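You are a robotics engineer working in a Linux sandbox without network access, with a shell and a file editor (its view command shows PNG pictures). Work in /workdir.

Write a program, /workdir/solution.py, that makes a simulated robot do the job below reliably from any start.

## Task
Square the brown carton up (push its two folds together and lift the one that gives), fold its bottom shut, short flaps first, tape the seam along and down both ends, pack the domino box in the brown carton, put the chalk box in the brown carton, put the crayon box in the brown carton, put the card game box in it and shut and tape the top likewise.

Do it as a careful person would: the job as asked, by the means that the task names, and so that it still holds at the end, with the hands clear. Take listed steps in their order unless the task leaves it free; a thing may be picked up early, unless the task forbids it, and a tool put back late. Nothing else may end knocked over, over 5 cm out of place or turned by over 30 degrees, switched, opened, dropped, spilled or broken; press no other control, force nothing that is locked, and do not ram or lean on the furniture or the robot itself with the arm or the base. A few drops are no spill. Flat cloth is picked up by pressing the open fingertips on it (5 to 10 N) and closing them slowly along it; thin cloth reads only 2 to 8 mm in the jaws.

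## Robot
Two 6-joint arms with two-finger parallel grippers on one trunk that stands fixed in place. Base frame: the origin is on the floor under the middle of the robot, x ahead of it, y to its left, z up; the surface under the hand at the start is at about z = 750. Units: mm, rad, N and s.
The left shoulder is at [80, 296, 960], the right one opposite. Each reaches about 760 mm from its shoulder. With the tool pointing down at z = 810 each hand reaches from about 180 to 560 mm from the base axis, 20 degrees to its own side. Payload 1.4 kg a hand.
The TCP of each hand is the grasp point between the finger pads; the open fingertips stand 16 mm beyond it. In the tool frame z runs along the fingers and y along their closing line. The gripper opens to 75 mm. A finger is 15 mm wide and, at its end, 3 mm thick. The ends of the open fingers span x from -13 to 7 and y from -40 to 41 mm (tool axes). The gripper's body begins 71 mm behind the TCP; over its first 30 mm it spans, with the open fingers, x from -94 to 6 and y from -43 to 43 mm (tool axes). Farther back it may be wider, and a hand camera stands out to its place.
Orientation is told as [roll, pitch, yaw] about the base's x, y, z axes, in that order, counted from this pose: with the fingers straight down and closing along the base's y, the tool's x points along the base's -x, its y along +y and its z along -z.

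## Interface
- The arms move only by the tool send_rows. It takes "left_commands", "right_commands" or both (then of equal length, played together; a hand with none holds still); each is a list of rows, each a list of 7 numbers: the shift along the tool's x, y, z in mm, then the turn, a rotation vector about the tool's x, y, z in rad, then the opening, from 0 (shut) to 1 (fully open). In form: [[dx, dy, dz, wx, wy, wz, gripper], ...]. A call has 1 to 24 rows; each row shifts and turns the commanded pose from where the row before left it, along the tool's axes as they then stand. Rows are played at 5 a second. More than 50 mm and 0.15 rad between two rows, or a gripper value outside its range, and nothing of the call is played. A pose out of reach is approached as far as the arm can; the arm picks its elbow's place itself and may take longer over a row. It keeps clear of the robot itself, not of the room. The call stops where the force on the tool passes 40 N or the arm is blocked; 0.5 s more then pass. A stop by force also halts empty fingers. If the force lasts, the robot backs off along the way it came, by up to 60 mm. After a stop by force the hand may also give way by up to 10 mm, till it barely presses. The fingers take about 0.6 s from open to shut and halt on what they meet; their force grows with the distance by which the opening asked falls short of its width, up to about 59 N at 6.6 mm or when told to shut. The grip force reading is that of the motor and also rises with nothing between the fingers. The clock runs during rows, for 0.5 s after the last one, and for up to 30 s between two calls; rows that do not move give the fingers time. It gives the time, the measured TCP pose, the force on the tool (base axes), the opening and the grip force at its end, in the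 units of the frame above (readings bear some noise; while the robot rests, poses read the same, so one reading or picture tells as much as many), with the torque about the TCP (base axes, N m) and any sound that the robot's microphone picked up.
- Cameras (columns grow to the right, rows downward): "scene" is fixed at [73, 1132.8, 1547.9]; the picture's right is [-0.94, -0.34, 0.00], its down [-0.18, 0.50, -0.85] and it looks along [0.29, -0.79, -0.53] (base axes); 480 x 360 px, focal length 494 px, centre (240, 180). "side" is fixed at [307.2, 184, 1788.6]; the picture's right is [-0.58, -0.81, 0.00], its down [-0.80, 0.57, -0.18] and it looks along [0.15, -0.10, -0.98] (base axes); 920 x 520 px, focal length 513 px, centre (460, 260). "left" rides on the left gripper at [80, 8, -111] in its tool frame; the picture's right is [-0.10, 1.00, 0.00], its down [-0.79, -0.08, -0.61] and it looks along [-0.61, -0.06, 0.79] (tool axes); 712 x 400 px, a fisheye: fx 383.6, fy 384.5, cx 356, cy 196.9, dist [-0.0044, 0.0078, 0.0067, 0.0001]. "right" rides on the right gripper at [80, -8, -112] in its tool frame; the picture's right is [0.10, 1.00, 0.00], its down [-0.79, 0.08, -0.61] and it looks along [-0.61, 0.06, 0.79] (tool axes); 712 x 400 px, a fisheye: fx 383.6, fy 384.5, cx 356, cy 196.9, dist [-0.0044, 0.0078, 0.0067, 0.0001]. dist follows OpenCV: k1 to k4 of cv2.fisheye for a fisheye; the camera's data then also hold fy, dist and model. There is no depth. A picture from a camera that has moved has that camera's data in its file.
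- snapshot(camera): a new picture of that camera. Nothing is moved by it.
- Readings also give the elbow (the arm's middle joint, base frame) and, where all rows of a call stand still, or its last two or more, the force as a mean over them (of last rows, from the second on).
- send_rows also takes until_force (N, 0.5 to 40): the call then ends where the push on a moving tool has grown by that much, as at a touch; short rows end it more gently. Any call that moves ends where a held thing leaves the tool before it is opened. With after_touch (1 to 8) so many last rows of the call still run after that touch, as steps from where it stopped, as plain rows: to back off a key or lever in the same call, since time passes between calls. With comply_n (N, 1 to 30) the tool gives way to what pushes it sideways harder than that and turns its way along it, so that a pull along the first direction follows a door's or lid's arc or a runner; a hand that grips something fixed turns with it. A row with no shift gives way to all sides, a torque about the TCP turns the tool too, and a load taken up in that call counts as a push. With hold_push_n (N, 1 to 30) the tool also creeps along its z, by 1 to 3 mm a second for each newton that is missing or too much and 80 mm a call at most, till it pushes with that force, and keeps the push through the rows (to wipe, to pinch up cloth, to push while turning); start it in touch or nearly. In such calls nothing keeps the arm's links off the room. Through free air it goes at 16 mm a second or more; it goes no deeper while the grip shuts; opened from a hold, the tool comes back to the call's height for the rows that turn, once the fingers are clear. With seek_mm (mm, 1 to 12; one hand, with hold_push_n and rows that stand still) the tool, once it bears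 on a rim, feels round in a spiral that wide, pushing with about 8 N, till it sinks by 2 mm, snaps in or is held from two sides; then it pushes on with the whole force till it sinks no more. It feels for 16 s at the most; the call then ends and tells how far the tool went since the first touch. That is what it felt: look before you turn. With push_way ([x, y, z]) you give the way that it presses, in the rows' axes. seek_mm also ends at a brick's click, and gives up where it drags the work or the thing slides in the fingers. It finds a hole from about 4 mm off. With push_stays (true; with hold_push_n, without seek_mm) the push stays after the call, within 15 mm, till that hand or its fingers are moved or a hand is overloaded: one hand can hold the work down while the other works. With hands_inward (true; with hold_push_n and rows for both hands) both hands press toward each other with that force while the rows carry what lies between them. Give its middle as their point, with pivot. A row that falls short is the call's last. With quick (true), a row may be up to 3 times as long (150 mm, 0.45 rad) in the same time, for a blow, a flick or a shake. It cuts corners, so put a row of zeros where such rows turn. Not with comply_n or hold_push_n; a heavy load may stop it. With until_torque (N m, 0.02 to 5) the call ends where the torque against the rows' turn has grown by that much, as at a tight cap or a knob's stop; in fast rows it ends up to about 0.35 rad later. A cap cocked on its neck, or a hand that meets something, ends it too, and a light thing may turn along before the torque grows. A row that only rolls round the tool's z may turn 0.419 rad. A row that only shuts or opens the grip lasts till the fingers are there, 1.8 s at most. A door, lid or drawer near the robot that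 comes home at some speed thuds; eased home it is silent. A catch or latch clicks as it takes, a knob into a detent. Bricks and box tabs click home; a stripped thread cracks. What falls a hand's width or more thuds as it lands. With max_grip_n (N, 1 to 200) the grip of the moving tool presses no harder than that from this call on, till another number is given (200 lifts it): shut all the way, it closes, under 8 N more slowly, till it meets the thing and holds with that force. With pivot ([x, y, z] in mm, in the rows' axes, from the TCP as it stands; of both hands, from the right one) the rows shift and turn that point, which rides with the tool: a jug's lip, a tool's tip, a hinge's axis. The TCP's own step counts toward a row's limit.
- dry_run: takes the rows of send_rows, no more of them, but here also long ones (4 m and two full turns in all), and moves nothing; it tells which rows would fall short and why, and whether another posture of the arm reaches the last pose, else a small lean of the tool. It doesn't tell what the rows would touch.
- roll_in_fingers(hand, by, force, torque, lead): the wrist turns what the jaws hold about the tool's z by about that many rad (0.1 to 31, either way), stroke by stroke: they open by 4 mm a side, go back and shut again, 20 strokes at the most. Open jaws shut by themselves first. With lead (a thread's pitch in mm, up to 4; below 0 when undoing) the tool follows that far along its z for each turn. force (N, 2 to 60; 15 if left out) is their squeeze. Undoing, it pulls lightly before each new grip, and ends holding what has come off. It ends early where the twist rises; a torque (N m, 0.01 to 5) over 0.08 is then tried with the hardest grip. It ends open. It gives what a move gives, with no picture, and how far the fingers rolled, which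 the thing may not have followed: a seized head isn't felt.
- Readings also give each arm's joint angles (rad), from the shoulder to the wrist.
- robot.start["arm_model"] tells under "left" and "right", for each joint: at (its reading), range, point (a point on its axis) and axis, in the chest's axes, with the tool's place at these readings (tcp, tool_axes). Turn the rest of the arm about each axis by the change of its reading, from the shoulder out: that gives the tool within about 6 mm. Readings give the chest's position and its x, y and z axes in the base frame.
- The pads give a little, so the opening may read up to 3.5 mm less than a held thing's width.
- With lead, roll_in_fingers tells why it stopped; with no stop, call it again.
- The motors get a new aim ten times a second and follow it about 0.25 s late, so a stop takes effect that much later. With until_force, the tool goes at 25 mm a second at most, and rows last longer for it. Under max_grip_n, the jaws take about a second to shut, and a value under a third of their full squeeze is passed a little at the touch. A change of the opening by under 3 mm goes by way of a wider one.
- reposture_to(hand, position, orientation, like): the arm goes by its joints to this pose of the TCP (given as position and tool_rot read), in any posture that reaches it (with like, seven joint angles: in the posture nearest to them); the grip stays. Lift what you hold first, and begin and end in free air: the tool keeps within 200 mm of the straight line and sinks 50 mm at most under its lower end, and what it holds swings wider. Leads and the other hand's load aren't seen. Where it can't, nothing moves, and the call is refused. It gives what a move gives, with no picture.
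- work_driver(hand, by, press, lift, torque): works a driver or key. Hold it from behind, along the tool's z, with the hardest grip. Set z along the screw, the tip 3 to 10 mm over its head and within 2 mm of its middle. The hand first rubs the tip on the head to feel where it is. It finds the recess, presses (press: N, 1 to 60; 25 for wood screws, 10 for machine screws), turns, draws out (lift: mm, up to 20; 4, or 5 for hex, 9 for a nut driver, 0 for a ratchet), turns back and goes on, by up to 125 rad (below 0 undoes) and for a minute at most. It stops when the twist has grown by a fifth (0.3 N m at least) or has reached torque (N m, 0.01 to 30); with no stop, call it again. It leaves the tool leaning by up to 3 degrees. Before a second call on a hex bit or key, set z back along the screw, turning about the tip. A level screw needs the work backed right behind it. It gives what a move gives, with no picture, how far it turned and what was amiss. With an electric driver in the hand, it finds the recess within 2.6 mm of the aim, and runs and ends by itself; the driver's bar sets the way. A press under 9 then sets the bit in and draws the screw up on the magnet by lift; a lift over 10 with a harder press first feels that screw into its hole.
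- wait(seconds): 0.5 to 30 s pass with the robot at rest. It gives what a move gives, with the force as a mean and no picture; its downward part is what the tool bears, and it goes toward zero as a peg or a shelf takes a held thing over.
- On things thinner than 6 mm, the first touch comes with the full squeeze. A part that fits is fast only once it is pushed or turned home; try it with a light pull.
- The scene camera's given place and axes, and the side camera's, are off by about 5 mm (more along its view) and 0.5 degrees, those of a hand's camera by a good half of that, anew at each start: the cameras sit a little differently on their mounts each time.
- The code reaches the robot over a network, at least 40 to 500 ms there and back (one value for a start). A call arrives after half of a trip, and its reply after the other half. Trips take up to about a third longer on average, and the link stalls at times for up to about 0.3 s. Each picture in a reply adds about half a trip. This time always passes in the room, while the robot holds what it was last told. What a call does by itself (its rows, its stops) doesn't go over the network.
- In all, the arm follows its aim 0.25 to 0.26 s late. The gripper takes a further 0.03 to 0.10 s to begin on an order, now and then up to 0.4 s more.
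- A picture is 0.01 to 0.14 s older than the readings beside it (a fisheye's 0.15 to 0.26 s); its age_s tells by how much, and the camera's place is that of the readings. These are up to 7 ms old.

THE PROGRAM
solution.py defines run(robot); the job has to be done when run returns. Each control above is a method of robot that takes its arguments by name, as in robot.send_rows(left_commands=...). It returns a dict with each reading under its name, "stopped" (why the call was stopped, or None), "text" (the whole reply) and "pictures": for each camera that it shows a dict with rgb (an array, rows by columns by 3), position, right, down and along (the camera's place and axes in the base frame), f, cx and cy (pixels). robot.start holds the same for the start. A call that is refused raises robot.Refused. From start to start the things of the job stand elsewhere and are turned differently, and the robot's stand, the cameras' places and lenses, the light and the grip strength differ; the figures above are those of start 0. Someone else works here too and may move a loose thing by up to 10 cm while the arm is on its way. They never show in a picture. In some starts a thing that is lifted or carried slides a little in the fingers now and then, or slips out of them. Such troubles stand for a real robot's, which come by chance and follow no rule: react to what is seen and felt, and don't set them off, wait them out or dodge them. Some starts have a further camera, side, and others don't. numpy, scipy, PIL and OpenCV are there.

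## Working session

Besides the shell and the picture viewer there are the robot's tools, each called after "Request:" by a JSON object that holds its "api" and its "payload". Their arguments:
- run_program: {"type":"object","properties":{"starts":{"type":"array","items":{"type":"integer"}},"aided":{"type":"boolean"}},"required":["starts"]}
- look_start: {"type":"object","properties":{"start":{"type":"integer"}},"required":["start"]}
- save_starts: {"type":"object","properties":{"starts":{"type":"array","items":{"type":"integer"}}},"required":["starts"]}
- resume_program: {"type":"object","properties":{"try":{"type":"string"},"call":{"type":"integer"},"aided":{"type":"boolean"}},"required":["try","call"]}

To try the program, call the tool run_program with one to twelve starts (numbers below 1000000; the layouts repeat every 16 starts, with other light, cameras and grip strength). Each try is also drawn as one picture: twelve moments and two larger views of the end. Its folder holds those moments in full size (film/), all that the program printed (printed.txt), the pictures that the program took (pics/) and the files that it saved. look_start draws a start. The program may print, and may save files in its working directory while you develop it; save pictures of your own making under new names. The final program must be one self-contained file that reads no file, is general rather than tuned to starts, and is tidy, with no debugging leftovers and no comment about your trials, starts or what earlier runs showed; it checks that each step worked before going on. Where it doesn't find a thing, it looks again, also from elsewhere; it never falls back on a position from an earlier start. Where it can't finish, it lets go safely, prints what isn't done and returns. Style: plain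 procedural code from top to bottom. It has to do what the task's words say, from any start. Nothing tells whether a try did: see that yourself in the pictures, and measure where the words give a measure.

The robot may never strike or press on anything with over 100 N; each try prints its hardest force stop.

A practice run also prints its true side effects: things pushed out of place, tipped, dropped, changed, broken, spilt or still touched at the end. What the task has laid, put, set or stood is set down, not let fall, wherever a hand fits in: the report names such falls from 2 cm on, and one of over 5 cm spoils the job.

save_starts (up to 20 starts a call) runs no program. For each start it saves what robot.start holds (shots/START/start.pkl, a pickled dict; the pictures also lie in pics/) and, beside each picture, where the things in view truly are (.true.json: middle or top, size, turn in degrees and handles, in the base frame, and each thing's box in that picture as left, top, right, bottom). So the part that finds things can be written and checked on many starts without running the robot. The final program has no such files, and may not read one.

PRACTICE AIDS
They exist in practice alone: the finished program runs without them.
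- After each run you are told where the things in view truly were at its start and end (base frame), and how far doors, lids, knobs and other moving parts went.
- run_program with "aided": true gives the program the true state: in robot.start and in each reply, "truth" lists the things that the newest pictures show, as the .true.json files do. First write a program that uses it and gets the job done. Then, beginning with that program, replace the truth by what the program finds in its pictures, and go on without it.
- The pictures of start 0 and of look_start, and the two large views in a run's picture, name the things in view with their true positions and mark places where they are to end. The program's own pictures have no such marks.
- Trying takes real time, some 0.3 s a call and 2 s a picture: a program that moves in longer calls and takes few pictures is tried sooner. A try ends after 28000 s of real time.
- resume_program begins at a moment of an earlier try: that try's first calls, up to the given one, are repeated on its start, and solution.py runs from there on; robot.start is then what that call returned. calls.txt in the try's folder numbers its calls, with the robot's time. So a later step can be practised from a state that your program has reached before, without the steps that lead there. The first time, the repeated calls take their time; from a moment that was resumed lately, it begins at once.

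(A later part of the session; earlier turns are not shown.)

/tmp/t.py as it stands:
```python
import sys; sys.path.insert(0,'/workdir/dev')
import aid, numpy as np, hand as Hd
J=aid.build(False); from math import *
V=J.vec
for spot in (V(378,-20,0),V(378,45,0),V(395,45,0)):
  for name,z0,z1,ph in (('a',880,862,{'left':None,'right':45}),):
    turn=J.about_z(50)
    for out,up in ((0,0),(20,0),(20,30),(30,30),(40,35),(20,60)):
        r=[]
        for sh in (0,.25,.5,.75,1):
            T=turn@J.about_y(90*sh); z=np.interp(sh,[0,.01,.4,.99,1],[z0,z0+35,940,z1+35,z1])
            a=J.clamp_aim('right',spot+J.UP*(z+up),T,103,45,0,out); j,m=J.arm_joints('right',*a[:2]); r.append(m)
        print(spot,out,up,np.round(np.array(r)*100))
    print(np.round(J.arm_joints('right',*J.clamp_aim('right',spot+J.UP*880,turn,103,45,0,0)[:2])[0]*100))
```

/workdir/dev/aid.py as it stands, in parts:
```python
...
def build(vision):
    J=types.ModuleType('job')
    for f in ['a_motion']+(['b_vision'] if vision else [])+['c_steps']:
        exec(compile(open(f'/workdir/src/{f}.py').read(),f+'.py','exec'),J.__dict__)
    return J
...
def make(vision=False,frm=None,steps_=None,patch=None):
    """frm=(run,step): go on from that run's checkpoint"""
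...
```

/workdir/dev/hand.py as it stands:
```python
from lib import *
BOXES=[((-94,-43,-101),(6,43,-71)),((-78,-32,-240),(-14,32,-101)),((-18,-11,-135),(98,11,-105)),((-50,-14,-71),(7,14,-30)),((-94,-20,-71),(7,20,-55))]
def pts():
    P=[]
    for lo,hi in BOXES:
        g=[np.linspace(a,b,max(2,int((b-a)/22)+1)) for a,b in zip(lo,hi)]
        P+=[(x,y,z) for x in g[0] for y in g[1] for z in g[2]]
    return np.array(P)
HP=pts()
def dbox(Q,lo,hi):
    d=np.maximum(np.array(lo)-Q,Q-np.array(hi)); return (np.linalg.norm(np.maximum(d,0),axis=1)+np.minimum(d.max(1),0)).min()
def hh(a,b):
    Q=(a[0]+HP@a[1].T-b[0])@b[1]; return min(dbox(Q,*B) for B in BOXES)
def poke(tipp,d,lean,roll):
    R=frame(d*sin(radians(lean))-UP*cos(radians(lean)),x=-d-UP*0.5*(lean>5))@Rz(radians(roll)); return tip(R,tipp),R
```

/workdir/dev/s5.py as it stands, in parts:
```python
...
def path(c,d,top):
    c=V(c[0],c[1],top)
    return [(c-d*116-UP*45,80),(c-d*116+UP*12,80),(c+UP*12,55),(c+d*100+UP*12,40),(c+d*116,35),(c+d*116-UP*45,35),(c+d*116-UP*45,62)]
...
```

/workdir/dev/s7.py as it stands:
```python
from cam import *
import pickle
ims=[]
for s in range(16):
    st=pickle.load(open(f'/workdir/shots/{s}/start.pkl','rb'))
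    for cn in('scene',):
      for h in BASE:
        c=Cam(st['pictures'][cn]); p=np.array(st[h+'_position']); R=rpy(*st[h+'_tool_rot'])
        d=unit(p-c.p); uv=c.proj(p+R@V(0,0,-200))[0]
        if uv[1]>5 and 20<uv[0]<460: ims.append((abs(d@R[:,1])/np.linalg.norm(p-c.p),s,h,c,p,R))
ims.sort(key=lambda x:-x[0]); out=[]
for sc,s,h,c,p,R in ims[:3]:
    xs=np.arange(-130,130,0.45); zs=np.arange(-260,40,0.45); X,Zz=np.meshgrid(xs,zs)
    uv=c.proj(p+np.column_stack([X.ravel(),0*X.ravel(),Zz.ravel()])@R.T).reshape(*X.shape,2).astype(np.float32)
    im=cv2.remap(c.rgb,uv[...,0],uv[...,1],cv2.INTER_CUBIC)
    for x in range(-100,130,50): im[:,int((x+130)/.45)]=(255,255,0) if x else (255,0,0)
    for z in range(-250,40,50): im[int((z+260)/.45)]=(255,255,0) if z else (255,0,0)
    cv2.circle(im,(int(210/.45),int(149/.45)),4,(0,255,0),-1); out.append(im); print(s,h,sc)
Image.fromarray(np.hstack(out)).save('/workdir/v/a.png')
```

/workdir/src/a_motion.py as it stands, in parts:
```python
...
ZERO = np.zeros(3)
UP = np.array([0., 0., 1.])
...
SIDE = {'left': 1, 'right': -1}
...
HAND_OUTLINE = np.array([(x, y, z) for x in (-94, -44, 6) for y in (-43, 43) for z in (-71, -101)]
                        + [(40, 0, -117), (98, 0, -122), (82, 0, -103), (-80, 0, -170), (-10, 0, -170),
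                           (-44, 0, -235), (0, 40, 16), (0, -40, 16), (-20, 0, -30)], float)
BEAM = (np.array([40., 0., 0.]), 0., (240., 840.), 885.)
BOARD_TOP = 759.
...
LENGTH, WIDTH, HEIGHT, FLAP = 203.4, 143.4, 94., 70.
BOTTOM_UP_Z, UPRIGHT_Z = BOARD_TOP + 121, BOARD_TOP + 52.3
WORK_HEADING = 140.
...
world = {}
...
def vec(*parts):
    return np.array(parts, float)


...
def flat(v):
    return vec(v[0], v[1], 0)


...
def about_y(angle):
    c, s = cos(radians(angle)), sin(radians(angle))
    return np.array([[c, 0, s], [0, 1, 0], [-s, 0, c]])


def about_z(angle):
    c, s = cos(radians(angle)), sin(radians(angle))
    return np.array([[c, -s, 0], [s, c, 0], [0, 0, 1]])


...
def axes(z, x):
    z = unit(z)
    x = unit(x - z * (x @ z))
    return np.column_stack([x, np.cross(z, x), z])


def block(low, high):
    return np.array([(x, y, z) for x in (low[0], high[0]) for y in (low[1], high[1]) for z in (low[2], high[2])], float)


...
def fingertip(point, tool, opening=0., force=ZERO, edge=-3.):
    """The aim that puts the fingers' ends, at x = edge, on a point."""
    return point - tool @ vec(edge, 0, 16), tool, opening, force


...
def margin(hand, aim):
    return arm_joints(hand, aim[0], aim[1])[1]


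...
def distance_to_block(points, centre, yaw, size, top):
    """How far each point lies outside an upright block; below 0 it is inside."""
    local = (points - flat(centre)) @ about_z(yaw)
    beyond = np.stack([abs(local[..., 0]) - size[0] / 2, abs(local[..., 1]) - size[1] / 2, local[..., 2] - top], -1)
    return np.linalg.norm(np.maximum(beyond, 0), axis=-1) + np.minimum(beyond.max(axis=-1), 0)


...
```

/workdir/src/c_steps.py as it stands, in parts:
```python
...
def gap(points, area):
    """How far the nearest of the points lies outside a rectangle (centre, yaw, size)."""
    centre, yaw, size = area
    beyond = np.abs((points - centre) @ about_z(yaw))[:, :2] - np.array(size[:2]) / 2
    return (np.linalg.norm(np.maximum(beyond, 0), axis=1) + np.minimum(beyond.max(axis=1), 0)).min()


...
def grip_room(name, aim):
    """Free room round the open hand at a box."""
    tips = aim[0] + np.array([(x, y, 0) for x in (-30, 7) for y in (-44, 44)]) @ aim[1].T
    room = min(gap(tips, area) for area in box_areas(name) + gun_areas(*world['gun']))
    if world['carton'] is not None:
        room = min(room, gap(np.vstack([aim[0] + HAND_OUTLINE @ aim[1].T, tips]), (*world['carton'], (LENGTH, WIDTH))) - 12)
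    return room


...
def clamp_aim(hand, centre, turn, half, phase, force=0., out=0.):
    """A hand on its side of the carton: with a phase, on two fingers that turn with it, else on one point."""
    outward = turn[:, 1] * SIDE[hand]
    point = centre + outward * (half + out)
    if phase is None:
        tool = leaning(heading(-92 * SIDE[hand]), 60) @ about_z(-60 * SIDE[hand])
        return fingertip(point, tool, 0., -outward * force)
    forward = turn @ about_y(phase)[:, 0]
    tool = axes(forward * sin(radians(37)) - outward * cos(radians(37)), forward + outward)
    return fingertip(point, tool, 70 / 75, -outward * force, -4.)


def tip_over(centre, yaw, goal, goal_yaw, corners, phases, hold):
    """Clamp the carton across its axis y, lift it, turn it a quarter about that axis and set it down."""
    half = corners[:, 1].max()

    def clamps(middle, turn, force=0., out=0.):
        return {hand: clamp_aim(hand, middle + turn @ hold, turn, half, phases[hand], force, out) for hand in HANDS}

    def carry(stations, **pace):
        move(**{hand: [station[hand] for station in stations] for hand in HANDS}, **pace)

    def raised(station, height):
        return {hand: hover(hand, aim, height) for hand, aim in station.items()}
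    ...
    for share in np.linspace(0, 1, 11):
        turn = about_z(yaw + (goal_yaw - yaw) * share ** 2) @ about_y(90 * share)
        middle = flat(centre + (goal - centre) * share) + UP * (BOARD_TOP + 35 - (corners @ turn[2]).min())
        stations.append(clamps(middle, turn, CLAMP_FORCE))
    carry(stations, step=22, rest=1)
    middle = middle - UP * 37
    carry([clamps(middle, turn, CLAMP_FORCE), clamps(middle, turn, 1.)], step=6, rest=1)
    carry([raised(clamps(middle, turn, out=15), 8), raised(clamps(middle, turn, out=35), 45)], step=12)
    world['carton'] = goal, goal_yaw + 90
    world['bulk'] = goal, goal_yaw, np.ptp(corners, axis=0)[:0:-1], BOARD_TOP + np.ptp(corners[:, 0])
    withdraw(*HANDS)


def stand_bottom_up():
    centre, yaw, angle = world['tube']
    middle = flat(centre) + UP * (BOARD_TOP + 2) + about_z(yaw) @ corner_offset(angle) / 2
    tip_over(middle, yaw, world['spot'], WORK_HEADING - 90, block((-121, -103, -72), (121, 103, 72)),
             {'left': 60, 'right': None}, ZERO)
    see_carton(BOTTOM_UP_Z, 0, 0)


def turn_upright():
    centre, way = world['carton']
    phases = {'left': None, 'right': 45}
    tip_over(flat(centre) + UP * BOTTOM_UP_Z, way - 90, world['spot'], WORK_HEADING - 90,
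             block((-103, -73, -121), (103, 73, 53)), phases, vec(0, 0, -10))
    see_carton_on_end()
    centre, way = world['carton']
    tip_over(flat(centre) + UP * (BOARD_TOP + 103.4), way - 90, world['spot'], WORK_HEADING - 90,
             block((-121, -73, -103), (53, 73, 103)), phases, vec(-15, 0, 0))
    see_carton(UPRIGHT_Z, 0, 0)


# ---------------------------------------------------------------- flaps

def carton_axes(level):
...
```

```bash
cd /workdir/dev; python3 - <<'EOF'
c=open('/workdir/src/c_steps.py').read()
x='''    tool = axes(forward * sin(radians(37)) - outward * cos(radians(37)), forward + outward)
    return fingertip(point, tool, 70 / 75, -outward * force, -4.)'''
assert x in c
c=c.replace(x,'''    tool = axes(forward * sin(radians(37)) - outward * cos(radians(37)), (forward + outward) * SIDE[hand])
    return fingertip(point, tool, 70 / 75, -outward * force, -4. * SIDE[hand])''')
open('/workdir/src/c_steps.py','w').write(c)
EOF
python3 /tmp/t.py; python3 fake2.py 14 2>&1 | tail -50; grep -n "cam" s6.py s7.py s5.py s9.py | head -20
```

```text
[378. -20.   0.] 0 0 [ -36.  -54.  -67.  -87. -109.]
[378. -20.   0.] 20 0 [ -40.  -56.  -76.  -99. -121.]
[378. -20.   0.] 20 30 [ -45.  -61.  -81. -103. -121.]
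[378. -20.   0.] 30 30 [ -47.  -64.  -88. -109. -127.]
[378. -20.   0.] 40 35 [ -50.  -71.  -95. -116. -133.]
[378. -20.   0.] 20 60 [ -51.  -66.  -88. -108. -122.]
[  13.  150.   24.  190. -107.   12.]
[378.  45.   0.] 0 0 [ -11.  -45.  -75. -102. -126.]
[378.  45.   0.] 20 0 [ -27.  -57.  -86. -112. -137.]
[378.  45.   0.] 20 30 [ -30.  -62.  -91. -116. -137.]
[378.  45.   0.] 30 30 [ -36.  -68.  -96. -121. -142.]
[378.  45.   0.] 40 35 [ -43.  -75. -103. -128. -148.]
[378.  45.   0.] 20 60 [ -34.  -69.  -98. -121. -138.]
[  25.  145.   32.  165. -111.   37.]
[395.  45.   0.] 0 0 [ -29.  -60.  -90. -117. -142.]
[395.  45.   0.] 20 0 [ -41.  -71. -101. -128. -153.]
[395.  45.   0.] 20 30 [ -44.  -76. -106. -131. -153.]
[395.  45.   0.] 30 30 [ -50.  -82. -112. -137. -158.]
[395.  45.   0.] 40 35 [ -58.  -90. -118. -144. -164.]
[395.  45.   0.] 20 60 [ -48.  -83. -113. -137. -154.]
[  24.  149.   24.  170. -111.   36.]
step 0 call 0 t 0.0 
step 1 call 1 t 1.4 
   FAKE table left ['open_tube:225', 'square_up:279'] -3
step 2 call 21 t 54.6 
   FAKE beam left ['tip_over:322', 'stand_bottom_up:332'] -8
   FAKE beam left ['tip_over:323', 'stand_bottom_up:332'] -18
step 3 call 28 t 75.4 
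   FAKE hand-hand ['fold_short_flaps:383', 'fold_flaps:421'] -11
   FAKE hand-hand ['fold_long_flaps:413', 'fold_flaps:423'] -5
step 4 call 58 t 154.0 
step 5 call 123 t 300.0 
   FAKE carton left ['tip_over:312', 'turn_upright:340'] -25
   FAKE carton right ['tip_over:312', 'turn_upright:340'] -13
         ~~~~~~~~~~^^^
  File "/workdir/dev/aid.py", line 105, in run
    if i<(steps_ or len(J.STEPS)): J.STEPS[i]()
                                   ~~~~~~~~~~^^
  File "c_steps.py", line 340, in turn_upright
  File "c_steps.py", line 313, in tip_over
  File "c_steps.py", line 306, in carry
  File "a_motion.py", line 245, in move
job.Trouble: the right hand cannot reach

== start 14 time 303 calls 120
s7.py:1:from cam import *
s9.py:11:for sgn,al,cam,ph in itertools.product((1,-1),(20,30,40,50),(1,-1),range(0,195,15)):
s9.py:16:            p,R,_,_=clamp(c,Rc,72,'right',al=al,ph=ph,cam=cam); mm=min(mm,ik('right',p,R)[1]); Q=p+HP@R.T
s9.py:18:    out.append((round(float(mm),2),sgn,al,cam,ph,round(low),round(cl)))
```

```bash
cd /workdir/dev; cat > /tmp/t.py <<'EOF'
import sys; sys.path.insert(0,'/workdir/dev')
import aid, numpy as np, hand as Hd, itertools
J=aid.build(False); from math import *
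V=J.vec; UP=J.UP
def aim(hand,centre,turn,half,phase,out,al,cam):
    outward=turn[:,1]*J.SIDE[hand]; point=centre+outward*(half+out)
    forward=turn@J.about_y(phase)[:,0]
    tool=J.axes(forward*sin(radians(al))-outward*cos(radians(al)),(forward+outward)*cam)
    return J.fingertip(point,tool,70/75,J.ZERO,-4*cam)
def ev(hand,ph,al,cam,yaw=-40):
    mm=9;low=999;beam=999
    for spot in (V(378,-20,0),V(378,45,0),V(395,45,0)):
      for z0,z1 in((870,862),(862,826)):
        for sh,out,up in ((0,35,35),(0,0,0),(0,0,35),(.25,0,35),(.5,0,35),(.75,0,35),(1,0,35),(1,0,0),(1,35,45)):
            T=J.about_z(yaw)@J.about_y(90*sh); z=np.interp(sh,[0,.5,1],[z0,905,z1])
            a=aim(hand,spot+UP*(z+up),T,73,ph,out,al,cam); mm=min(mm,J.margin(hand,a)); Q=a[0]+Hd.HP@a[1].T
            low=min(low,Q[:,2].min()-759); beam=min(beam,Hd.dbox(Q,(-80,-420,820),(160,420,885)))
    return round(mm,2),round(low),round(beam)
for hand in J.HANDS:
    o=[(ev(hand,ph,al,cam),ph,al,cam) for ph in range(-60,195,15) for al in(37,) for cam in(1,-1)]
    print(hand,sorted(o)[::-1][:6])
EOF
python3 /tmp/t.py
```

```text
left [((np.float64(-0.7), 27, 179), 15, 37, -1), ((np.float64(-0.81), 23, 193), 30, 37, -1), ((np.float64(-0.89), 58, 179), 0, 37, 1), ((np.float64(-0.93), 18, 218), 45, 37, -1), ((np.float64(-0.99), 56, 174), 15, 37, 1), ((np.float64(-1.03), 54, 176), 30, 37, 1)]
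right [((np.float64(0.25), 52, 25), 60, 37, 1), ((np.float64(0.19), 53, 23), 45, 37, 1), ((np.float64(0.17), 37, 28), 75, 37, 1), ((np.float64(0.14), 54, 9), 30, 37, 1), ((np.float64(-0.08), 56, -19), 15, 37, 1), ((np.float64(-0.38), 24, 32), 90, 37, 1)]
```

```bash
cd /workdir/dev; python3 - <<'EOF'
c=open('/workdir/src/c_steps.py').read()
x='''    tool = axes(forward * sin(radians(37)) - outward * cos(radians(37)), forward + outward)
    return fingertip(point, tool, 70 / 75, -outward * force, -4.)'''
c=c.replace('''    tool = axes(forward * sin(radians(37)) - outward * cos(radians(37)), (forward + outward) * SIDE[hand])
    return fingertip(point, tool, 70 / 75, -outward * force, -4. * SIDE[hand])''',x)
i=c.index('def turn_upright'); j=c.index('# ---------------------------------------------------------------- flaps')
c=c[:i]+'''def turn_upright():
    centre, way = world['carton']
    phases = {'left': None, 'right': 52}
    tip_over(flat(centre) + UP * BOTTOM_UP_Z, way - 180, WORK_HEADING - 180, block((-103, -73, -121), (103, 73, 53)),
             phases, vec(0, 0, -10))
    world['carton'] = world['spot'], WORK_HEADING
    see_carton_on_end()
    centre, way = world['carton']
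    tip_over(flat(centre) + UP * (BOARD_TOP + 103.4), way - 180, WORK_HEADING - 180, block((-121, -73, -103), (53, 73, 103)),
             phases, vec(-15, 0, 0))
    see_carton(UPRIGHT_Z, 0, 0)


'''+c[j:]
c=c.replace("def tip_over(centre, yaw, goal, goal_yaw, corners, phases, hold):","def tip_over(centre, yaw, goal_yaw, corners, phases, hold):")
c=c.replace("    half = corners[:, 1].max()\n","    goal, half = world['spot'], corners[:, 1].max()\n")
c=c.replace("tip_over(middle, yaw, world['spot'], WORK_HEADING - 90, block((-121, -103, -72), (121, 103, 72)),\n             {'left': 60, 'right': None}, ZERO)","tip_over(middle, yaw, WORK_HEADING - 90, block((-121, -103, -72), (121, 103, 72)), {'left': 60, 'right': None}, ZERO)")
c=c.replace("    world['carton'] = goal, goal_yaw + 90\n","    world['carton'] = goal, WORK_HEADING\n")
c=c.replace("    world['carton'] = world['spot'], WORK_HEADING\n","")
open('/workdir/src/c_steps.py','w').write(c)
EOF
python3 fake2.py 14 2>&1 | tail -50
```

```text
step 0 call 0 t 0.0 
step 1 call 1 t 1.4 
   FAKE table left ['open_tube:225', 'square_up:279'] -3
step 2 call 21 t 54.6 
   FAKE beam left ['tip_over:322', 'stand_bottom_up:332'] -8
   FAKE beam left ['tip_over:323', 'stand_bottom_up:332'] -18
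step 3 call 28 t 75.4 
   FAKE hand-hand ['fold_short_flaps:382', 'fold_flaps:420'] -11
   FAKE hand-hand ['fold_long_flaps:412', 'fold_flaps:422'] -5
step 4 call 58 t 154.0 
step 5 call 123 t 300.0 
   FAKE carton left ['tip_over:312', 'turn_upright:339'] -4
   FAKE carton left ['tip_over:312', 'turn_upright:343'] -6
   FAKE beam right ['tip_over:312', 'turn_upright:343'] -1
   FAKE beam right ['tip_over:313', 'turn_upright:343'] -3
step 6 call 137 t 341.2 
step 7 call 190 t 449.0 
   FAKE beam left ['fold_short_flaps:380', 'fold_flaps:420'] -6
step 8 call 220 t 528.0 
step 9 call 272 t 656.0 
step 10 call 287 t 680.4 
== start 14 time 680 calls 280
```

```bash
cd /workdir/dev; python3 fake2.py 0 1 2 3 4 5 6 7 8 9 10 11 12 13 15 2>&1 | grep -v "^step" | grep -v "hand-hand \['fold\|table left \['open_tube\|tip_over:3[12][23]" | cut -c1-150 | tail -80
```

```text
   FAKE low right ['approach:75', 'move_box_clear:163'] 0
   FAKE low right ['lift_away:79', 'move_box_clear:168'] -1
   FAKE beam left ['fold_short_flaps:380', 'fold_flaps:420'] -6
== start 0 time 744 calls 316
   FAKE beam left ['fold_short_flaps:380', 'fold_flaps:420'] -6
== start 1 time 680 calls 279
   FAKE low right ['lift_away:79', 'move_box_clear:168'] -2
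   FAKE beam left ['fold_short_flaps:380', 'fold_flaps:420'] -4
== start 2 time 719 calls 301
   FAKE low right ['lift_away:79', 'move_box_clear:168'] -3
   FAKE beam left ['fold_short_flaps:380', 'fold_flaps:420'] -6
== start 3 time 700 calls 291
   FAKE low left ['lift_away:79', 'move_box_clear:168'] -2
   FAKE beam right ['pick_box:131', 'pack_box:629'] -1
   FAKE beam right ['set_jaws:353', 'pick_box:132'] -1
   FAKE beam right ['pick_box:133', 'pack_box:629'] -1
   FAKE beam left ['fold_short_flaps:380', 'fold_flaps:420'] -6
== start 4 time 727 calls 301
   FAKE beam left ['pick_box:131', 'pack_box:629'] -10
   FAKE beam left ['set_jaws:353', 'pick_box:132'] -10
   FAKE beam left ['fold_short_flaps:380', 'fold_flaps:420'] -6
== start 5 time 697 calls 291
   FAKE low right ['lift_away:79', 'move_box_clear:168'] -2
   FAKE beam left ['fold_short_flaps:380', 'fold_flaps:420'] -4
== start 6 time 705 calls 291
   FAKE beam right ['open_tube:246', 'square_up:279'] -16
   FAKE beam left ['fold_short_flaps:380', 'fold_flaps:420'] -6
== start 7 time 703 calls 291
   FAKE beam left ['pick_box:131', 'pack_box:629'] -10
   FAKE beam left ['set_jaws:353', 'pick_box:132'] -10
   FAKE beam left ['fold_short_flaps:380', 'fold_flaps:420'] -6
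== start 8 time 678 calls 279
   FAKE beam left ['fold_short_flaps:380', 'fold_flaps:420'] -6
== start 9 time 676 calls 279
   FAKE low right ['lift_away:79', 'move_box_clear:168'] -2
   FAKE beam left ['fold_short_flaps:380', 'fold_flaps:420'] -6
== start 10 time 715 calls 303
   FAKE table right ['drag_box:107', 'pick_box:119'] -2
    try: aid.make()(r)
         ~~~~~~~~~~^^^
  File "/workdir/dev/aid.py", line 105, in run
    if i<(steps_ or len(J.STEPS)): J.STEPS[i]()
                                   ~~~~~~~~~~^^
  File "c_steps.py", line 649, in pack
  File "c_steps.py", line 629, in pack_box
  File "c_steps.py", line 142, in pick_box
job.Trouble: the card game box could not be gripped

== start 11 time 543 calls 221
   FAKE low right ['lift_away:79', 'move_box_clear:168'] -2
   FAKE beam right ['pick_box:131', 'pack_box:629'] -8
   FAKE beam right ['set_jaws:353', 'pick_box:132'] -8
   FAKE beam left ['fold_short_flaps:380', 'fold_flaps:420'] -6
== start 12 time 716 calls 303
   FAKE beam left ['fold_short_flaps:380', 'fold_flaps:420'] -6
== start 13 time 697 calls 291
   FAKE carton right ['approach:75', 'pick_box:123'] -5
   FAKE beam right ['pick_box:131', 'move_box_clear:151'] -5
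   FAKE beam right ['set_jaws:353', 'pick_box:132'] -5
   FAKE beam right ['pick_box:133', 'move_box_clear:151'] -5
   FAKE low right ['lift_away:79', 'move_box_clear:168'] -2
   FAKE beam left ['fold_short_flaps:380', 'fold_flaps:420'] -6
== start 15 time 722 calls 304
```

```bash
cd /workdir; python3 - <<'EOF'
c=open('/workdir/src/c_steps.py').read()
x='''    if world['carton'] is not None:
        room = min(room, gap(np.vstack([aim[0] + HAND_OUTLINE @ aim[1].T, tips]), (*world['carton'], (LENGTH, WIDTH))) - 12)
    return room
'''
assert x in c
c=c.replace(x,'''    hand = aim[0] + HAND_OUTLINE @ aim[1].T
    return min(room, distance_to_block(hand, *world['bulk']).min() - 12, distance_to_block(hand, *BEAM).min() - 14)
''')
open('/workdir/src/c_steps.py','w').write(c)
EOF
cat > solution.py <<'EOF'
import sys; sys.path.insert(0,'/workdir/dev')
import aid
run=aid.make()
EOF
cd dev; python3 fake2.py 14 9 5 12 15 2>&1 | grep "==\|Trouble\|pick_box"
```

```text
== start 14 time 680 calls 280
== start 9 time 676 calls 279
== start 5 time 698 calls 291
== start 12 time 716 calls 303
   FAKE beam right ['drag_box:106', 'pick_box:118'] -45
   FAKE beam right ['drag_box:107', 'pick_box:118'] -44
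  File "c_steps.py", line 141, in pick_box
job.Trouble: the chalk box could not be gripped
== start 15 time 84 calls 37
```

Request:
{"api": "run_program", "payload": {"starts": [14,9], "aided": true}}

```text
start 14: the program crashed; ended at 2 s after 1 calls; force stops 0; side effects: none; picture: runs/036_start14/film.png
truly, at the start (base frame, mm): domino box middle [502.0, 206.0, 777.0], turned 116.0 degrees; brown carton inside top [345.0, 30.0, 832.0], turned -90.0 degrees; chalk box middle [300.0, -275.0, 774.0], turned 2.0 degrees; crayon box middle [313.0, 296.0, 773.0], turned -127.0 degrees; card game box middle [499.0, -278.0, 771.0], turned -105.0 degrees; brown carton back bottom flap middle [304.0, -110.0, 770.0], turned to 0.0 degrees (shut 90.0, open 0.0); brown carton left bottom flap middle [308.0, 60.0, 767.0], turned to 0.0 degrees (shut 90.0, open 0.0); brown carton back wall middle [390.0, -110.0, 770.0], turned to 178.0 degrees (shut 90.0, open 0.0); brown carton left wall middle [390.0, 60.0, 767.0], turned to 2.0 degrees (shut 90.0, open 0.0); brown carton front bottom flap middle [304.0, 30.0, 761.0], turned to 0.0 degrees (shut 90.0, open 0.0); black work board middle [390.0, -40.0, 754.0], turned -90.0 degrees; brown carton back top flap middle [476.0, -110.0, 770.0], turned to 0.0 degrees (shut 90.0, open 0.0); brown carton left top flap middle [472.0, 60.0, 767.0], turned to 0.0 degrees (shut 90.0, open 0.0); brown carton front top flap middle [476.0, 30.0, 761.0], turned to 0.0 degrees (shut 90.0, open 0.0); base tier left door middle [368.0, 434.0, 871.0], turned to 0.0 degrees (shut 0.0, open 150.0); red tape gun middle [398.0, -400.0, 788.0], turned 0.0 degrees
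truly, at the end (base frame, mm): domino box middle [502.0, 206.0, 777.0], turned 116.0 degrees; brown carton inside top [345.0, 30.0, 832.0], turned -90.0 degrees; chalk box middle [300.0, -275.0, 774.0], turned 2.0 degrees; crayon box middle [313.0, 296.0, 773.0], turned -127.0 degrees; card game box middle [499.0, -278.0, 771.0], turned -105.0 degrees; base tier left door middle [368.0, 434.0, 871.0], turned to 0.0 degrees (shut 0.0, open 150.0); brown carton back bottom flap middle [304.0, -110.0, 770.0], turned to 0.0 degrees (shut 90.0, open 0.0); base tier front snap bead middle [477.0, 439.0, 967.0], slid to 0.0 (shut 0.0, open 4.0); brown carton back wall middle [390.0, -110.0, 770.0], turned to 178.0 degrees (shut 90.0, open 0.0); brown carton left bottom flap middle [308.0, 60.0, 767.0], turned to 0.0 degrees (shut 90.0, open 0.0); red tape gun middle [398.0, -400.0, 788.0], turned 0.0 degrees; brown carton left wall middle [390.0, 60.0, 767.0], turned to 2.0 degrees (shut 90.0, open 0.0); brown carton front bottom flap middle [304.0, 30.0, 761.0], turned to 0.0 degrees (shut 90.0, open 0.0); brown carton back top flap middle [476.0, -110.0, 770.0], turned to 0.0 degrees (shut 90.0, open 0.0); base tier door frame middle [477.0, 437.0, 846.0], turned to 90.0 degrees (shut 0.0, open 90.0); black work board middle [390.0, -40.0, 754.0], turned -90.0 degrees
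truly, parts that move: brown carton back bottom flap turns from 90 (shut) to 0 (open) degrees: 0 at the start, 0 to 0 on the way, 0 at the end; brown carton left bottom flap turns from 90 (shut) to 0 (open) degrees: 0 at the start, 0 to 0 on the way, 0 at the end; brown carton back wall turns from 90 (shut) to 0 (open) degrees: 178 at the start, 178 to 178 on the way, 178 at the end; brown carton left wall turns from 90 (shut) to 0 (open) degrees: 2 at the start, 2 to 2 on the way, 2 at the end; brown carton front bottom flap turns from 90 (shut) to 0 (open) degrees: 0 at the start, 0 to 0 on the way, 0 at the end; brown carton back top flap turns from 90 (shut) to 0 (open) degrees: 0 at the start, 0 to 0 on the way, 0 at the end; brown carton left top flap turns from 90 (shut) to 0 (open) degrees: 0 at the start, 0 to 0 on the way, 0 at the end; brown carton front top flap turns from 90 (shut) to 0 (open) degrees: 0 at the start, 0 to 0 on the way, 0 at the end
step 0 call 0 t 0.0 
Traceback (most recent call last):
  File "/workdir/dev/aid.py", line 105, in run
    if i<(steps_ or len(J.STEPS)): J.STEPS[i]()
                                   ~~~~~~~~~~^^
  File "c_steps.py", line 654, in prepare
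  File "/workdir/dev/aid.py", line 41, in survey
    J.swing(**{h:(*J.arm_chain(h,V(-J.SIDE[h]*0.3,0,1.6,1.45,0,0))[:2],1.,J.ZERO) for h in J.HANDS}); snap('survey',fixed=('scene','side'))
    ~~~~~~~^^^^^^^^^^^^^^^^^^^^^^^^^^^^^^^^^^^^^^^^^^^^^^^^^^^^^^^^^^^^^^^^^^^^^^^^^^^^^^^^^^^^^^^^^
  File "a_motion.py", line 335, in swing
  File "a_motion.py", line 254, in move
  File "/workdir/dev/aid.py", line 22, in f
    if hasattr(s,'hook'): s.hook(k,kw,r)
                          ~~~~~~^^^^^^^^
  File "/workdir/dev/aid.py", line 81, in hook
    if fake: return robot.check(J,k,kw)
                    ~~~~~~~~~~~^^^^^^^^
TypeError: Robot.__getattr__.<locals>.call() takes 0 positional arguments but 3 were given

start 9: the program crashed; ended at 2 s after 1 calls; force stops 0; side effects: none; picture: runs/036_start9/film.png
truly, at the start (base frame, mm): domino box middle [513.0, 315.0, 777.0], turned -111.0 degrees; brown carton inside top [345.0, 80.0, 832.0], turned -90.0 degrees; chalk box middle [235.0, -83.0, 774.0], turned -96.0 degrees; crayon box middle [234.0, 249.0, 773.0], turned 110.0 degrees; card game box middle [515.0, -232.0, 771.0], turned 25.0 degrees; brown carton back bottom flap middle [304.0, -60.0, 770.0], turned to 0.0 degrees (shut 90.0, open 0.0); brown carton left bottom flap middle [308.0, 110.0, 767.0], turned to 0.0 degrees (shut 90.0, open 0.0); brown carton left wall middle [390.0, 110.0, 767.0], turned to 2.0 degrees (shut 90.0, open 0.0); brown carton back wall middle [390.0, -60.0, 770.0], turned to 178.0 degrees (shut 90.0, open 0.0); brown carton right wall middle [390.0, -90.0, 763.0], turned to 2.0 degrees (shut 90.0, open 0.0); brown carton front bottom flap middle [304.0, 80.0, 761.0], turned to 0.0 degrees (shut 90.0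, open 0.0); brown carton left top flap middle [472.0, 110.0, 767.0], turned to 0.0 degrees (shut 90.0, open 0.0); black work board middle [390.0, 10.0, 754.0], turned -90.0 degrees; brown carton front top flap middle [476.0, 80.0, 761.0], turned to 0.0 degrees (shut 90.0, open 0.0); brown carton back top flap middle [476.0, -60.0, 770.0], turned to 0.0 degrees (shut 90.0, open 0.0); base tier left door middle [358.0, 484.0, 871.0], turned to 0.0 degrees (shut 0.0, open 150.0)
truly, at the end (base frame, mm): domino box middle [513.0, 315.0, 777.0], turned -111.0 degrees; brown carton inside top [345.0, 80.0, 832.0], turned -90.0 degrees; chalk box middle [235.0, -83.0, 774.0], turned -96.0 degrees; crayon box middle [234.0, 249.0, 773.0], turned 110.0 degrees; card game box middle [515.0, -232.0, 771.0], turned 25.0 degrees; brown carton left bottom flap middle [308.0, 110.0, 767.0], turned to 0.0 degrees (shut 90.0, open 0.0); red tape gun middle [399.0, -350.0, 788.0], turned 0.0 degrees; brown carton right bottom flap middle [308.0, -90.0, 763.0], turned to -0.0 degrees (shut 90.0, open 0.0); brown carton left wall middle [390.0, 110.0, 767.0], turned to 2.0 degrees (shut 90.0, open 0.0); base tier left door middle [358.0, 484.0, 871.0], turned to 0.0 degrees (shut 0.0, open 150.0); brown carton front bottom flap middle [304.0, 80.0, 761.0], turned to 0.0 degrees (shut 90.0, open 0.0); brown carton back bottom flap middle [304.0, -60.0, 770.0], turned to 0.0 degrees (shut 90.0, open 0.0); base tier front snap bead middle [467.0, 485.0, 967.0], slid to 0.0 (shut 0.0, open 4.0); brown carton right wall middle [390.0, -90.0, 763.0], turned to 2.0 degrees (shut 90.0, open 0.0); brown carton back wall middle [390.0, -60.0, 770.0], turned to 178.0 degrees (shut 90.0, open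 0.0); brown carton left top flap middle [472.0, 110.0, 767.0], turned to 0.0 degrees (shut 90.0, open 0.0)
truly, parts that move: brown carton back bottom flap turns from 90 (shut) to 0 (open) degrees: 0 at the start, 0 to 0 on the way, 0 at the end; brown carton left bottom flap turns from 90 (shut) to 0 (open) degrees: 0 at the start, 0 to 0 on the way, 0 at the end; brown carton left wall turns from 90 (shut) to 0 (open) degrees: 2 at the start, 2 to 2 on the way, 2 at the end; brown carton back wall turns from 90 (shut) to 0 (open) degrees: 178 at the start, 178 to 178 on the way, 178 at the end; brown carton right wall turns from 90 (shut) to 0 (open) degrees: 2 at the start, 2 to 2 on the way, 2 at the end; brown carton front bottom flap turns from 90 (shut) to 0 (open) degrees: 0 at the start, 0 to 0 on the way, 0 at the end; brown carton left top flap turns from 90 (shut) to 0 (open) degrees: 0 at the start, 0 to 0 on the way, 0 at the end; brown carton front top flap turns from 90 (shut) to 0 (open) degrees: 0 at the start, 0 to 0 on the way, 0 at the end
step 0 call 0 t 0.0 
Traceback (most recent call last):
  File "/workdir/dev/aid.py", line 105, in run
    if i<(steps_ or len(J.STEPS)): J.STEPS[i]()
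                                   ~~~~~~~~~~^^
  File "c_steps.py", line 654, in prepare
  File "/workdir/dev/aid.py", line 41, in survey
    J.swing(**{h:(*J.arm_chain(h,V(-J.SIDE[h]*0.3,0,1.6,1.45,0,0))[:2],1.,J.ZERO) for h in J.HANDS}); snap('survey',fixed=('scene','side'))
    ~~~~~~~^^^^^^^^^^^^^^^^^^^^^^^^^^^^^^^^^^^^^^^^^^^^^^^^^^^^^^^^^^^^^^^^^^^^^^^^^^^^^^^^^^^^^^^^^
  File "a_motion.py", line 335, in swing
  File "a_motion.py", line 254, in move
  File "/workdir/dev/aid.py", line 22, in f
    if hasattr(s,'hook'): s.hook(k,kw,r)
                          ~~~~~~^^^^^^^^
  File "/workdir/dev/aid.py", line 81, in hook
    if fake: return robot.check(J,k,kw)
                    ~~~~~~~~~~~^^^^^^^^
TypeError: Robot.__getattr__.<locals>.call() takes 0 positional arguments but 3 were given
```

```bash
cd /workdir/runs; ls -d 03[5-9]*; ls -l --time-style=full-iso 03[5-9]*/trace.txt 03[5-9]*/solution.py
```

```text
036_start14
036_start9
-rw-r--r-- 1 agent agent 72 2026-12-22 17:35:56.138081821 +0000 036_start14/solution.py
-rw-r--r-- 1 agent agent  0 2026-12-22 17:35:57.084271157 +0000 036_start14/trace.txt
-rw-r--r-- 1 agent agent 72 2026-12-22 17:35:51.772935627 +0000 036_start9/solution.py
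-rw-r--r-- 1 agent agent  0 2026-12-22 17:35:52.840270954 +0000 036_start9/trace.txt
```

Request:
{"api": "run_program", "payload": {"starts": [14,9], "aided": true}}

```text
start 14: the program crashed; ended at 225 s after 118 calls; force stops 0; side effects: tape gun is still touched; picture: runs/037_start14/film.png
truly, at the start (base frame, mm): domino box middle [502.0, 206.0, 777.0], turned 116.0 degrees; brown carton inside top [345.0, 30.0, 832.0], turned -90.0 degrees; chalk box middle [300.0, -275.0, 774.0], turned 2.0 degrees; crayon box middle [313.0, 296.0, 773.0], turned -127.0 degrees; card game box middle [499.0, -278.0, 771.0], turned -105.0 degrees; brown carton back bottom flap middle [304.0, -110.0, 770.0], turned to 0.0 degrees (shut 90.0, open 0.0); brown carton left bottom flap middle [308.0, 60.0, 767.0], turned to 0.0 degrees (shut 90.0, open 0.0); brown carton back wall middle [390.0, -110.0, 770.0], turned to 178.0 degrees (shut 90.0, open 0.0); brown carton left wall middle [390.0, 60.0, 767.0], turned to 2.0 degrees (shut 90.0, open 0.0); brown carton front bottom flap middle [304.0, 30.0, 761.0], turned to 0.0 degrees (shut 90.0, open 0.0); black work board middle [390.0, -40.0, 754.0], turned -90.0 degrees; brown carton back top flap middle [476.0, -110.0, 770.0], turned to 0.0 degrees (shut 90.0, open 0.0); brown carton left top flap middle [472.0, 60.0, 767.0], turned to 0.0 degrees (shut 90.0, open 0.0); brown carton front top flap middle [476.0, 30.0, 761.0], turned to 0.0 degrees (shut 90.0, open 0.0); base tier left door middle [368.0, 434.0, 871.0], turned to 0.0 degrees (shut 0.0, open 150.0); red tape gun middle [398.0, -400.0, 788.0], turned 0.0 degrees
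truly, at the end (base frame, mm): brown carton middle [388.0, 2.0, 761.0], turned -89.0 degrees; domino box middle [502.0, 206.0, 777.0], turned 116.0 degrees; brown carton inside top [343.0, 1.0, 832.0], turned -89.0 degrees; chalk box middle [300.0, -275.0, 774.0], turned 2.0 degrees; crayon box middle [313.0, 296.0, 773.0], turned -127.0 degrees; card game box middle [499.0, -278.0, 771.0], turned -105.0 degrees; red tape gun middle [403.0, -120.0, 1061.0], turned -101.0 degrees; brown carton left wall middle [387.0, 34.0, 777.0], turned to 10.2 degrees (shut 90.0, open 0.0); brown carton left bottom flap middle [305.0, 32.0, 778.0], turned to -0.9 degrees (shut 90.0, open 0.0); brown carton left top flap middle [469.0, 36.0, 777.0], turned to 0.0 degrees (shut 90.0, open 0.0); black work board middle [390.0, -40.0, 754.0], turned -90.0 degrees; brown carton front bottom flap middle [301.0, 0.0, 762.0], turned to 1.3 degrees (shut 90.0, open 0.0); brown carton front top flap middle [474.0, 4.0, 761.0], turned to 0.0 degrees (shut 90.0, open 0.0); brown carton back wall middle [391.0, -135.0, 790.0], turned to 169.8 degrees (shut 90.0, open 0.0); brown carton back bottom flap middle [305.0, -137.0, 790.0], turned to -0.2 degrees (shut 90.0, open 0.0); brown carton back top flap middle [477.0, -133.0, 790.0], turned to -0.8 degrees (shut 90.0, open 0.0)
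truly, parts that move: brown carton back bottom flap turns from 90 (shut) to 0 (open) degrees: 0 at the start, -0.2 to 0 on the way, -0.2 at the end; brown carton left bottom flap turns from 90 (shut) to 0 (open) degrees: 0 at the start, -0.9 to 0 on the way, -0.9 at the end; brown carton back wall turns from 90 (shut) to 0 (open) degrees: 178 at the start, 101.7 to 178 on the way, 169.8 at the end; brown carton left wall turns from 90 (shut) to 0 (open) degrees: 2 at the start, 2 to 78.3 on the way, 10.2 at the end; brown carton front bottom flap turns from 90 (shut) to 0 (open) degrees: 0 at the start, 0 to 1.4 on the way, 1.3 at the end; brown carton back top flap turns from 90 (shut) to 0 (open) degrees: 0 at the start, -0.8 to 0 on the way, -0.8 at the end; brown carton left top flap turns from 90 (shut) to 0 (open) degrees: 0 at the start, 0 to 0 on the way, 0 at the end; brown carton front top flap turns from 90 (shut) to 0 (open) degrees: 0 at the start, 0 to 0 on the way, 0 at the end
step 0 call 0 t 0.0 C 390 -41 766 top 1.00 0.00 0.00 az 90 th 2 b 0 ? 0 0 t 0 ? 0 0
step 1 call 5 t 1.5 C 390 -40 766 top 1.00 0.00 0.00 az 90 th 2 b 0 ? 0 0 t ? ? ? 0
step 2 call 29 t 51.9 C 389 -67 790 top 1.00 0.02 0.00 az 91 th 23 b 0 -0 0 0 t ? -0 ? 0
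step 3 call 40 t 74.6 C 389 -67 775 top 1.00 0.02 -0.00 az 91 th 10 b -1 1 1 -0 t 0 1 ? -1
step 4 call 76 t 152.7 C 389 -67 775 top 1.00 0.02 -0.00 az 91 th 10 b -1 1 1 -0 t 0 1 ? -1
roller error [ -4.7 -16.7  -0.2]
Traceback (most recent call last):
  File "/workdir/dev/aid.py", line 105, in run
    if i<(steps_ or len(J.STEPS)): J.STEPS[i]()
                                   ~~~~~~~~~~^^
  File "c_steps.py", line 670, in <lambda>
  File "c_steps.py", line 603, in tape_seam
  File "c_steps.py", line 584, in run_tape
  File "a_motion.py", line 245, in move
job.Trouble: the left hand cannot reach

start 9: the program crashed; ended at 274 s after 116 calls; force stops 0; side effects: tape gun is still touched; picture: runs/037_start9/film.png
truly, at the start (base frame, mm): domino box middle [513.0, 315.0, 777.0], turned -111.0 degrees; brown carton inside top [345.0, 80.0, 832.0], turned -90.0 degrees; chalk box middle [235.0, -83.0, 774.0], turned -96.0 degrees; crayon box middle [234.0, 249.0, 773.0], turned 110.0 degrees; card game box middle [515.0, -232.0, 771.0], turned 25.0 degrees; brown carton back bottom flap middle [304.0, -60.0, 770.0], turned to 0.0 degrees (shut 90.0, open 0.0); brown carton left bottom flap middle [308.0, 110.0, 767.0], turned to 0.0 degrees (shut 90.0, open 0.0); brown carton left wall middle [390.0, 110.0, 767.0], turned to 2.0 degrees (shut 90.0, open 0.0); brown carton back wall middle [390.0, -60.0, 770.0], turned to 178.0 degrees (shut 90.0, open 0.0); brown carton right wall middle [390.0, -90.0, 763.0], turned to 2.0 degrees (shut 90.0, open 0.0); brown carton front bottom flap middle [304.0, 80.0, 761.0], turned to 0.0 degrees (shut 90.0, open 0.0); brown carton left top flap middle [472.0, 110.0, 767.0], turned to 0.0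 degrees (shut 90.0, open 0.0); black work board middle [390.0, 10.0, 754.0], turned -90.0 degrees; brown carton front top flap middle [476.0, 80.0, 761.0], turned to 0.0 degrees (shut 90.0, open 0.0); brown carton back top flap middle [476.0, -60.0, 770.0], turned to 0.0 degrees (shut 90.0, open 0.0); base tier left door middle [358.0, 484.0, 871.0], turned to 0.0 degrees (shut 0.0, open 150.0)
truly, at the end (base frame, mm): brown carton middle [385.0, 48.0, 761.0], turned -89.0 degrees; domino box middle [513.0, 315.0, 777.0], turned -111.0 degrees; brown carton inside top [340.0, 47.0, 832.0], turned -89.0 degrees; chalk box middle [235.0, -83.0, 774.0], turned -96.0 degrees; crayon box middle [234.0, 249.0, 773.0], turned 110.0 degrees; card game box middle [515.0, -232.0, 771.0], turned 25.0 degrees; red tape gun middle [394.0, -72.0, 1057.0], turned -99.0 degrees; brown carton left wall middle [384.0, 78.0, 767.0], turned to 2.0 degrees (shut 90.0, open 0.0); brown carton left bottom flap middle [302.0, 76.0, 767.0], turned to 0.1 degrees (shut 90.0, open 0.0); brown carton left top flap middle [466.0, 80.0, 767.0], turned to 0.1 degrees (shut 90.0, open 0.0); black work board middle [390.0, 10.0, 754.0], turned -90.0 degrees; brown carton front bottom flap middle [298.0, 46.0, 761.0], turned to 0.1 degrees (shut 90.0, open 0.0); brown carton front top flap middle [471.0, 50.0, 761.0], turned to 0.1 degrees (shut 90.0, open 0.0); brown carton back wall middle [388.0, -92.0, 770.0], turned to 178.0 degrees (shut 90.0, open 0.0); brown carton back bottom flap middle [302.0, -94.0, 769.0], turned to 0.2 degrees (shut 90.0, open 0.0); brown carton back top flap middle [475.0, -90.0, 769.0], turned to 0.2 degrees (shut 90.0, open 0.0)
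truly, parts that move: brown carton back bottom flap turns from 90 (shut) to 0 (open) degrees: 0 at the start, 0 to 0.2 on the way, 0.2 at the end; brown carton left bottom flap turns from 90 (shut) to 0 (open) degrees: 0 at the start, 0 to 0.1 on the way, 0.1 at the end; brown carton left wall turns from 90 (shut) to 0 (open) degrees: 2 at the start, 2 to 2.1 on the way, 2 at the end; brown carton back wall turns from 90 (shut) to 0 (open) degrees: 178 at the start, 177.9 to 178 on the way, 178 at the end; brown carton right wall turns from 90 (shut) to 0 (open) degrees: 2 at the start, 2 to 2.1 on the way, 2 at the end; brown carton front bottom flap turns from 90 (shut) to 0 (open) degrees: 0 at the start, 0 to 0.1 on the way, 0.1 at the end; brown carton left top flap turns from 90 (shut) to 0 (open) degrees: 0 at the start, 0 to 0.1 on the way, 0.1 at the end; brown carton front top flap turns from 90 (shut) to 0 (open) degrees: 0 at the start, 0 to 0.1 on the way, 0.1 at the end
step 0 call 0 t 0.0 C 390 10 766 top 1.00 0.00 0.00 az 90 th 2 b 0 ? 0 0 t 0 ? 0 0
step 1 call 5 t 1.9 C 390 10 765 top 1.00 -0.00 -0.00 az 90 th 2 b 0 -0 0 0 t ? ? ? ?
step 2 call 29 t 64.6 C 388 -20 765 top 1.00 0.01 -0.00 az 91 th 2 b 0 ? 0 0 t 0 ? 0 0
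step 3 call 40 t 91.7 C 387 -22 765 top 1.00 0.02 -0.00 az 91 th 2 b 0 ? 0 0 t 0 ? 0 0
step 4 call 76 t 184.8 C 387 -22 765 top 1.00 0.02 -0.00 az 91 th 2 b 0 ? 0 0 t 0 ? 0 0
roller error [-3.7 -3.5  0.2]
Traceback (most recent call last):
  File "/workdir/dev/aid.py", line 105, in run
    if i<(steps_ or len(J.STEPS)): J.STEPS[i]()
                                   ~~~~~~~~~~^^
  File "c_steps.py", line 670, in <lambda>
  File "c_steps.py", line 603, in tape_seam
  File "c_steps.py", line 584, in run_tape
  File "a_motion.py", line 245, in move
job.Trouble: the left hand cannot reach
```

```bash
cd /workdir/runs; ls -d 03[5-9]*; ls -l --time-style=full-iso 03[7-9]*/trace.txt 03[7-9]*/solution.py
```

```text
036_start14
036_start9
037_start14
037_start9
-rw-r--r-- 1 agent agent    72 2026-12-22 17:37:50.648189074 +0000 037_start14/solution.py
-rw-r--r-- 1 agent agent 12728 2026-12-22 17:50:47.248313712 +0000 037_start14/trace.txt
-rw-r--r-- 1 agent agent    72 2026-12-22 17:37:46.279294904 +0000 037_start9/solution.py
-rw-r--r-- 1 agent agent 12238 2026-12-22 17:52:38.928319051 +0000 037_start9/trace.txt
```

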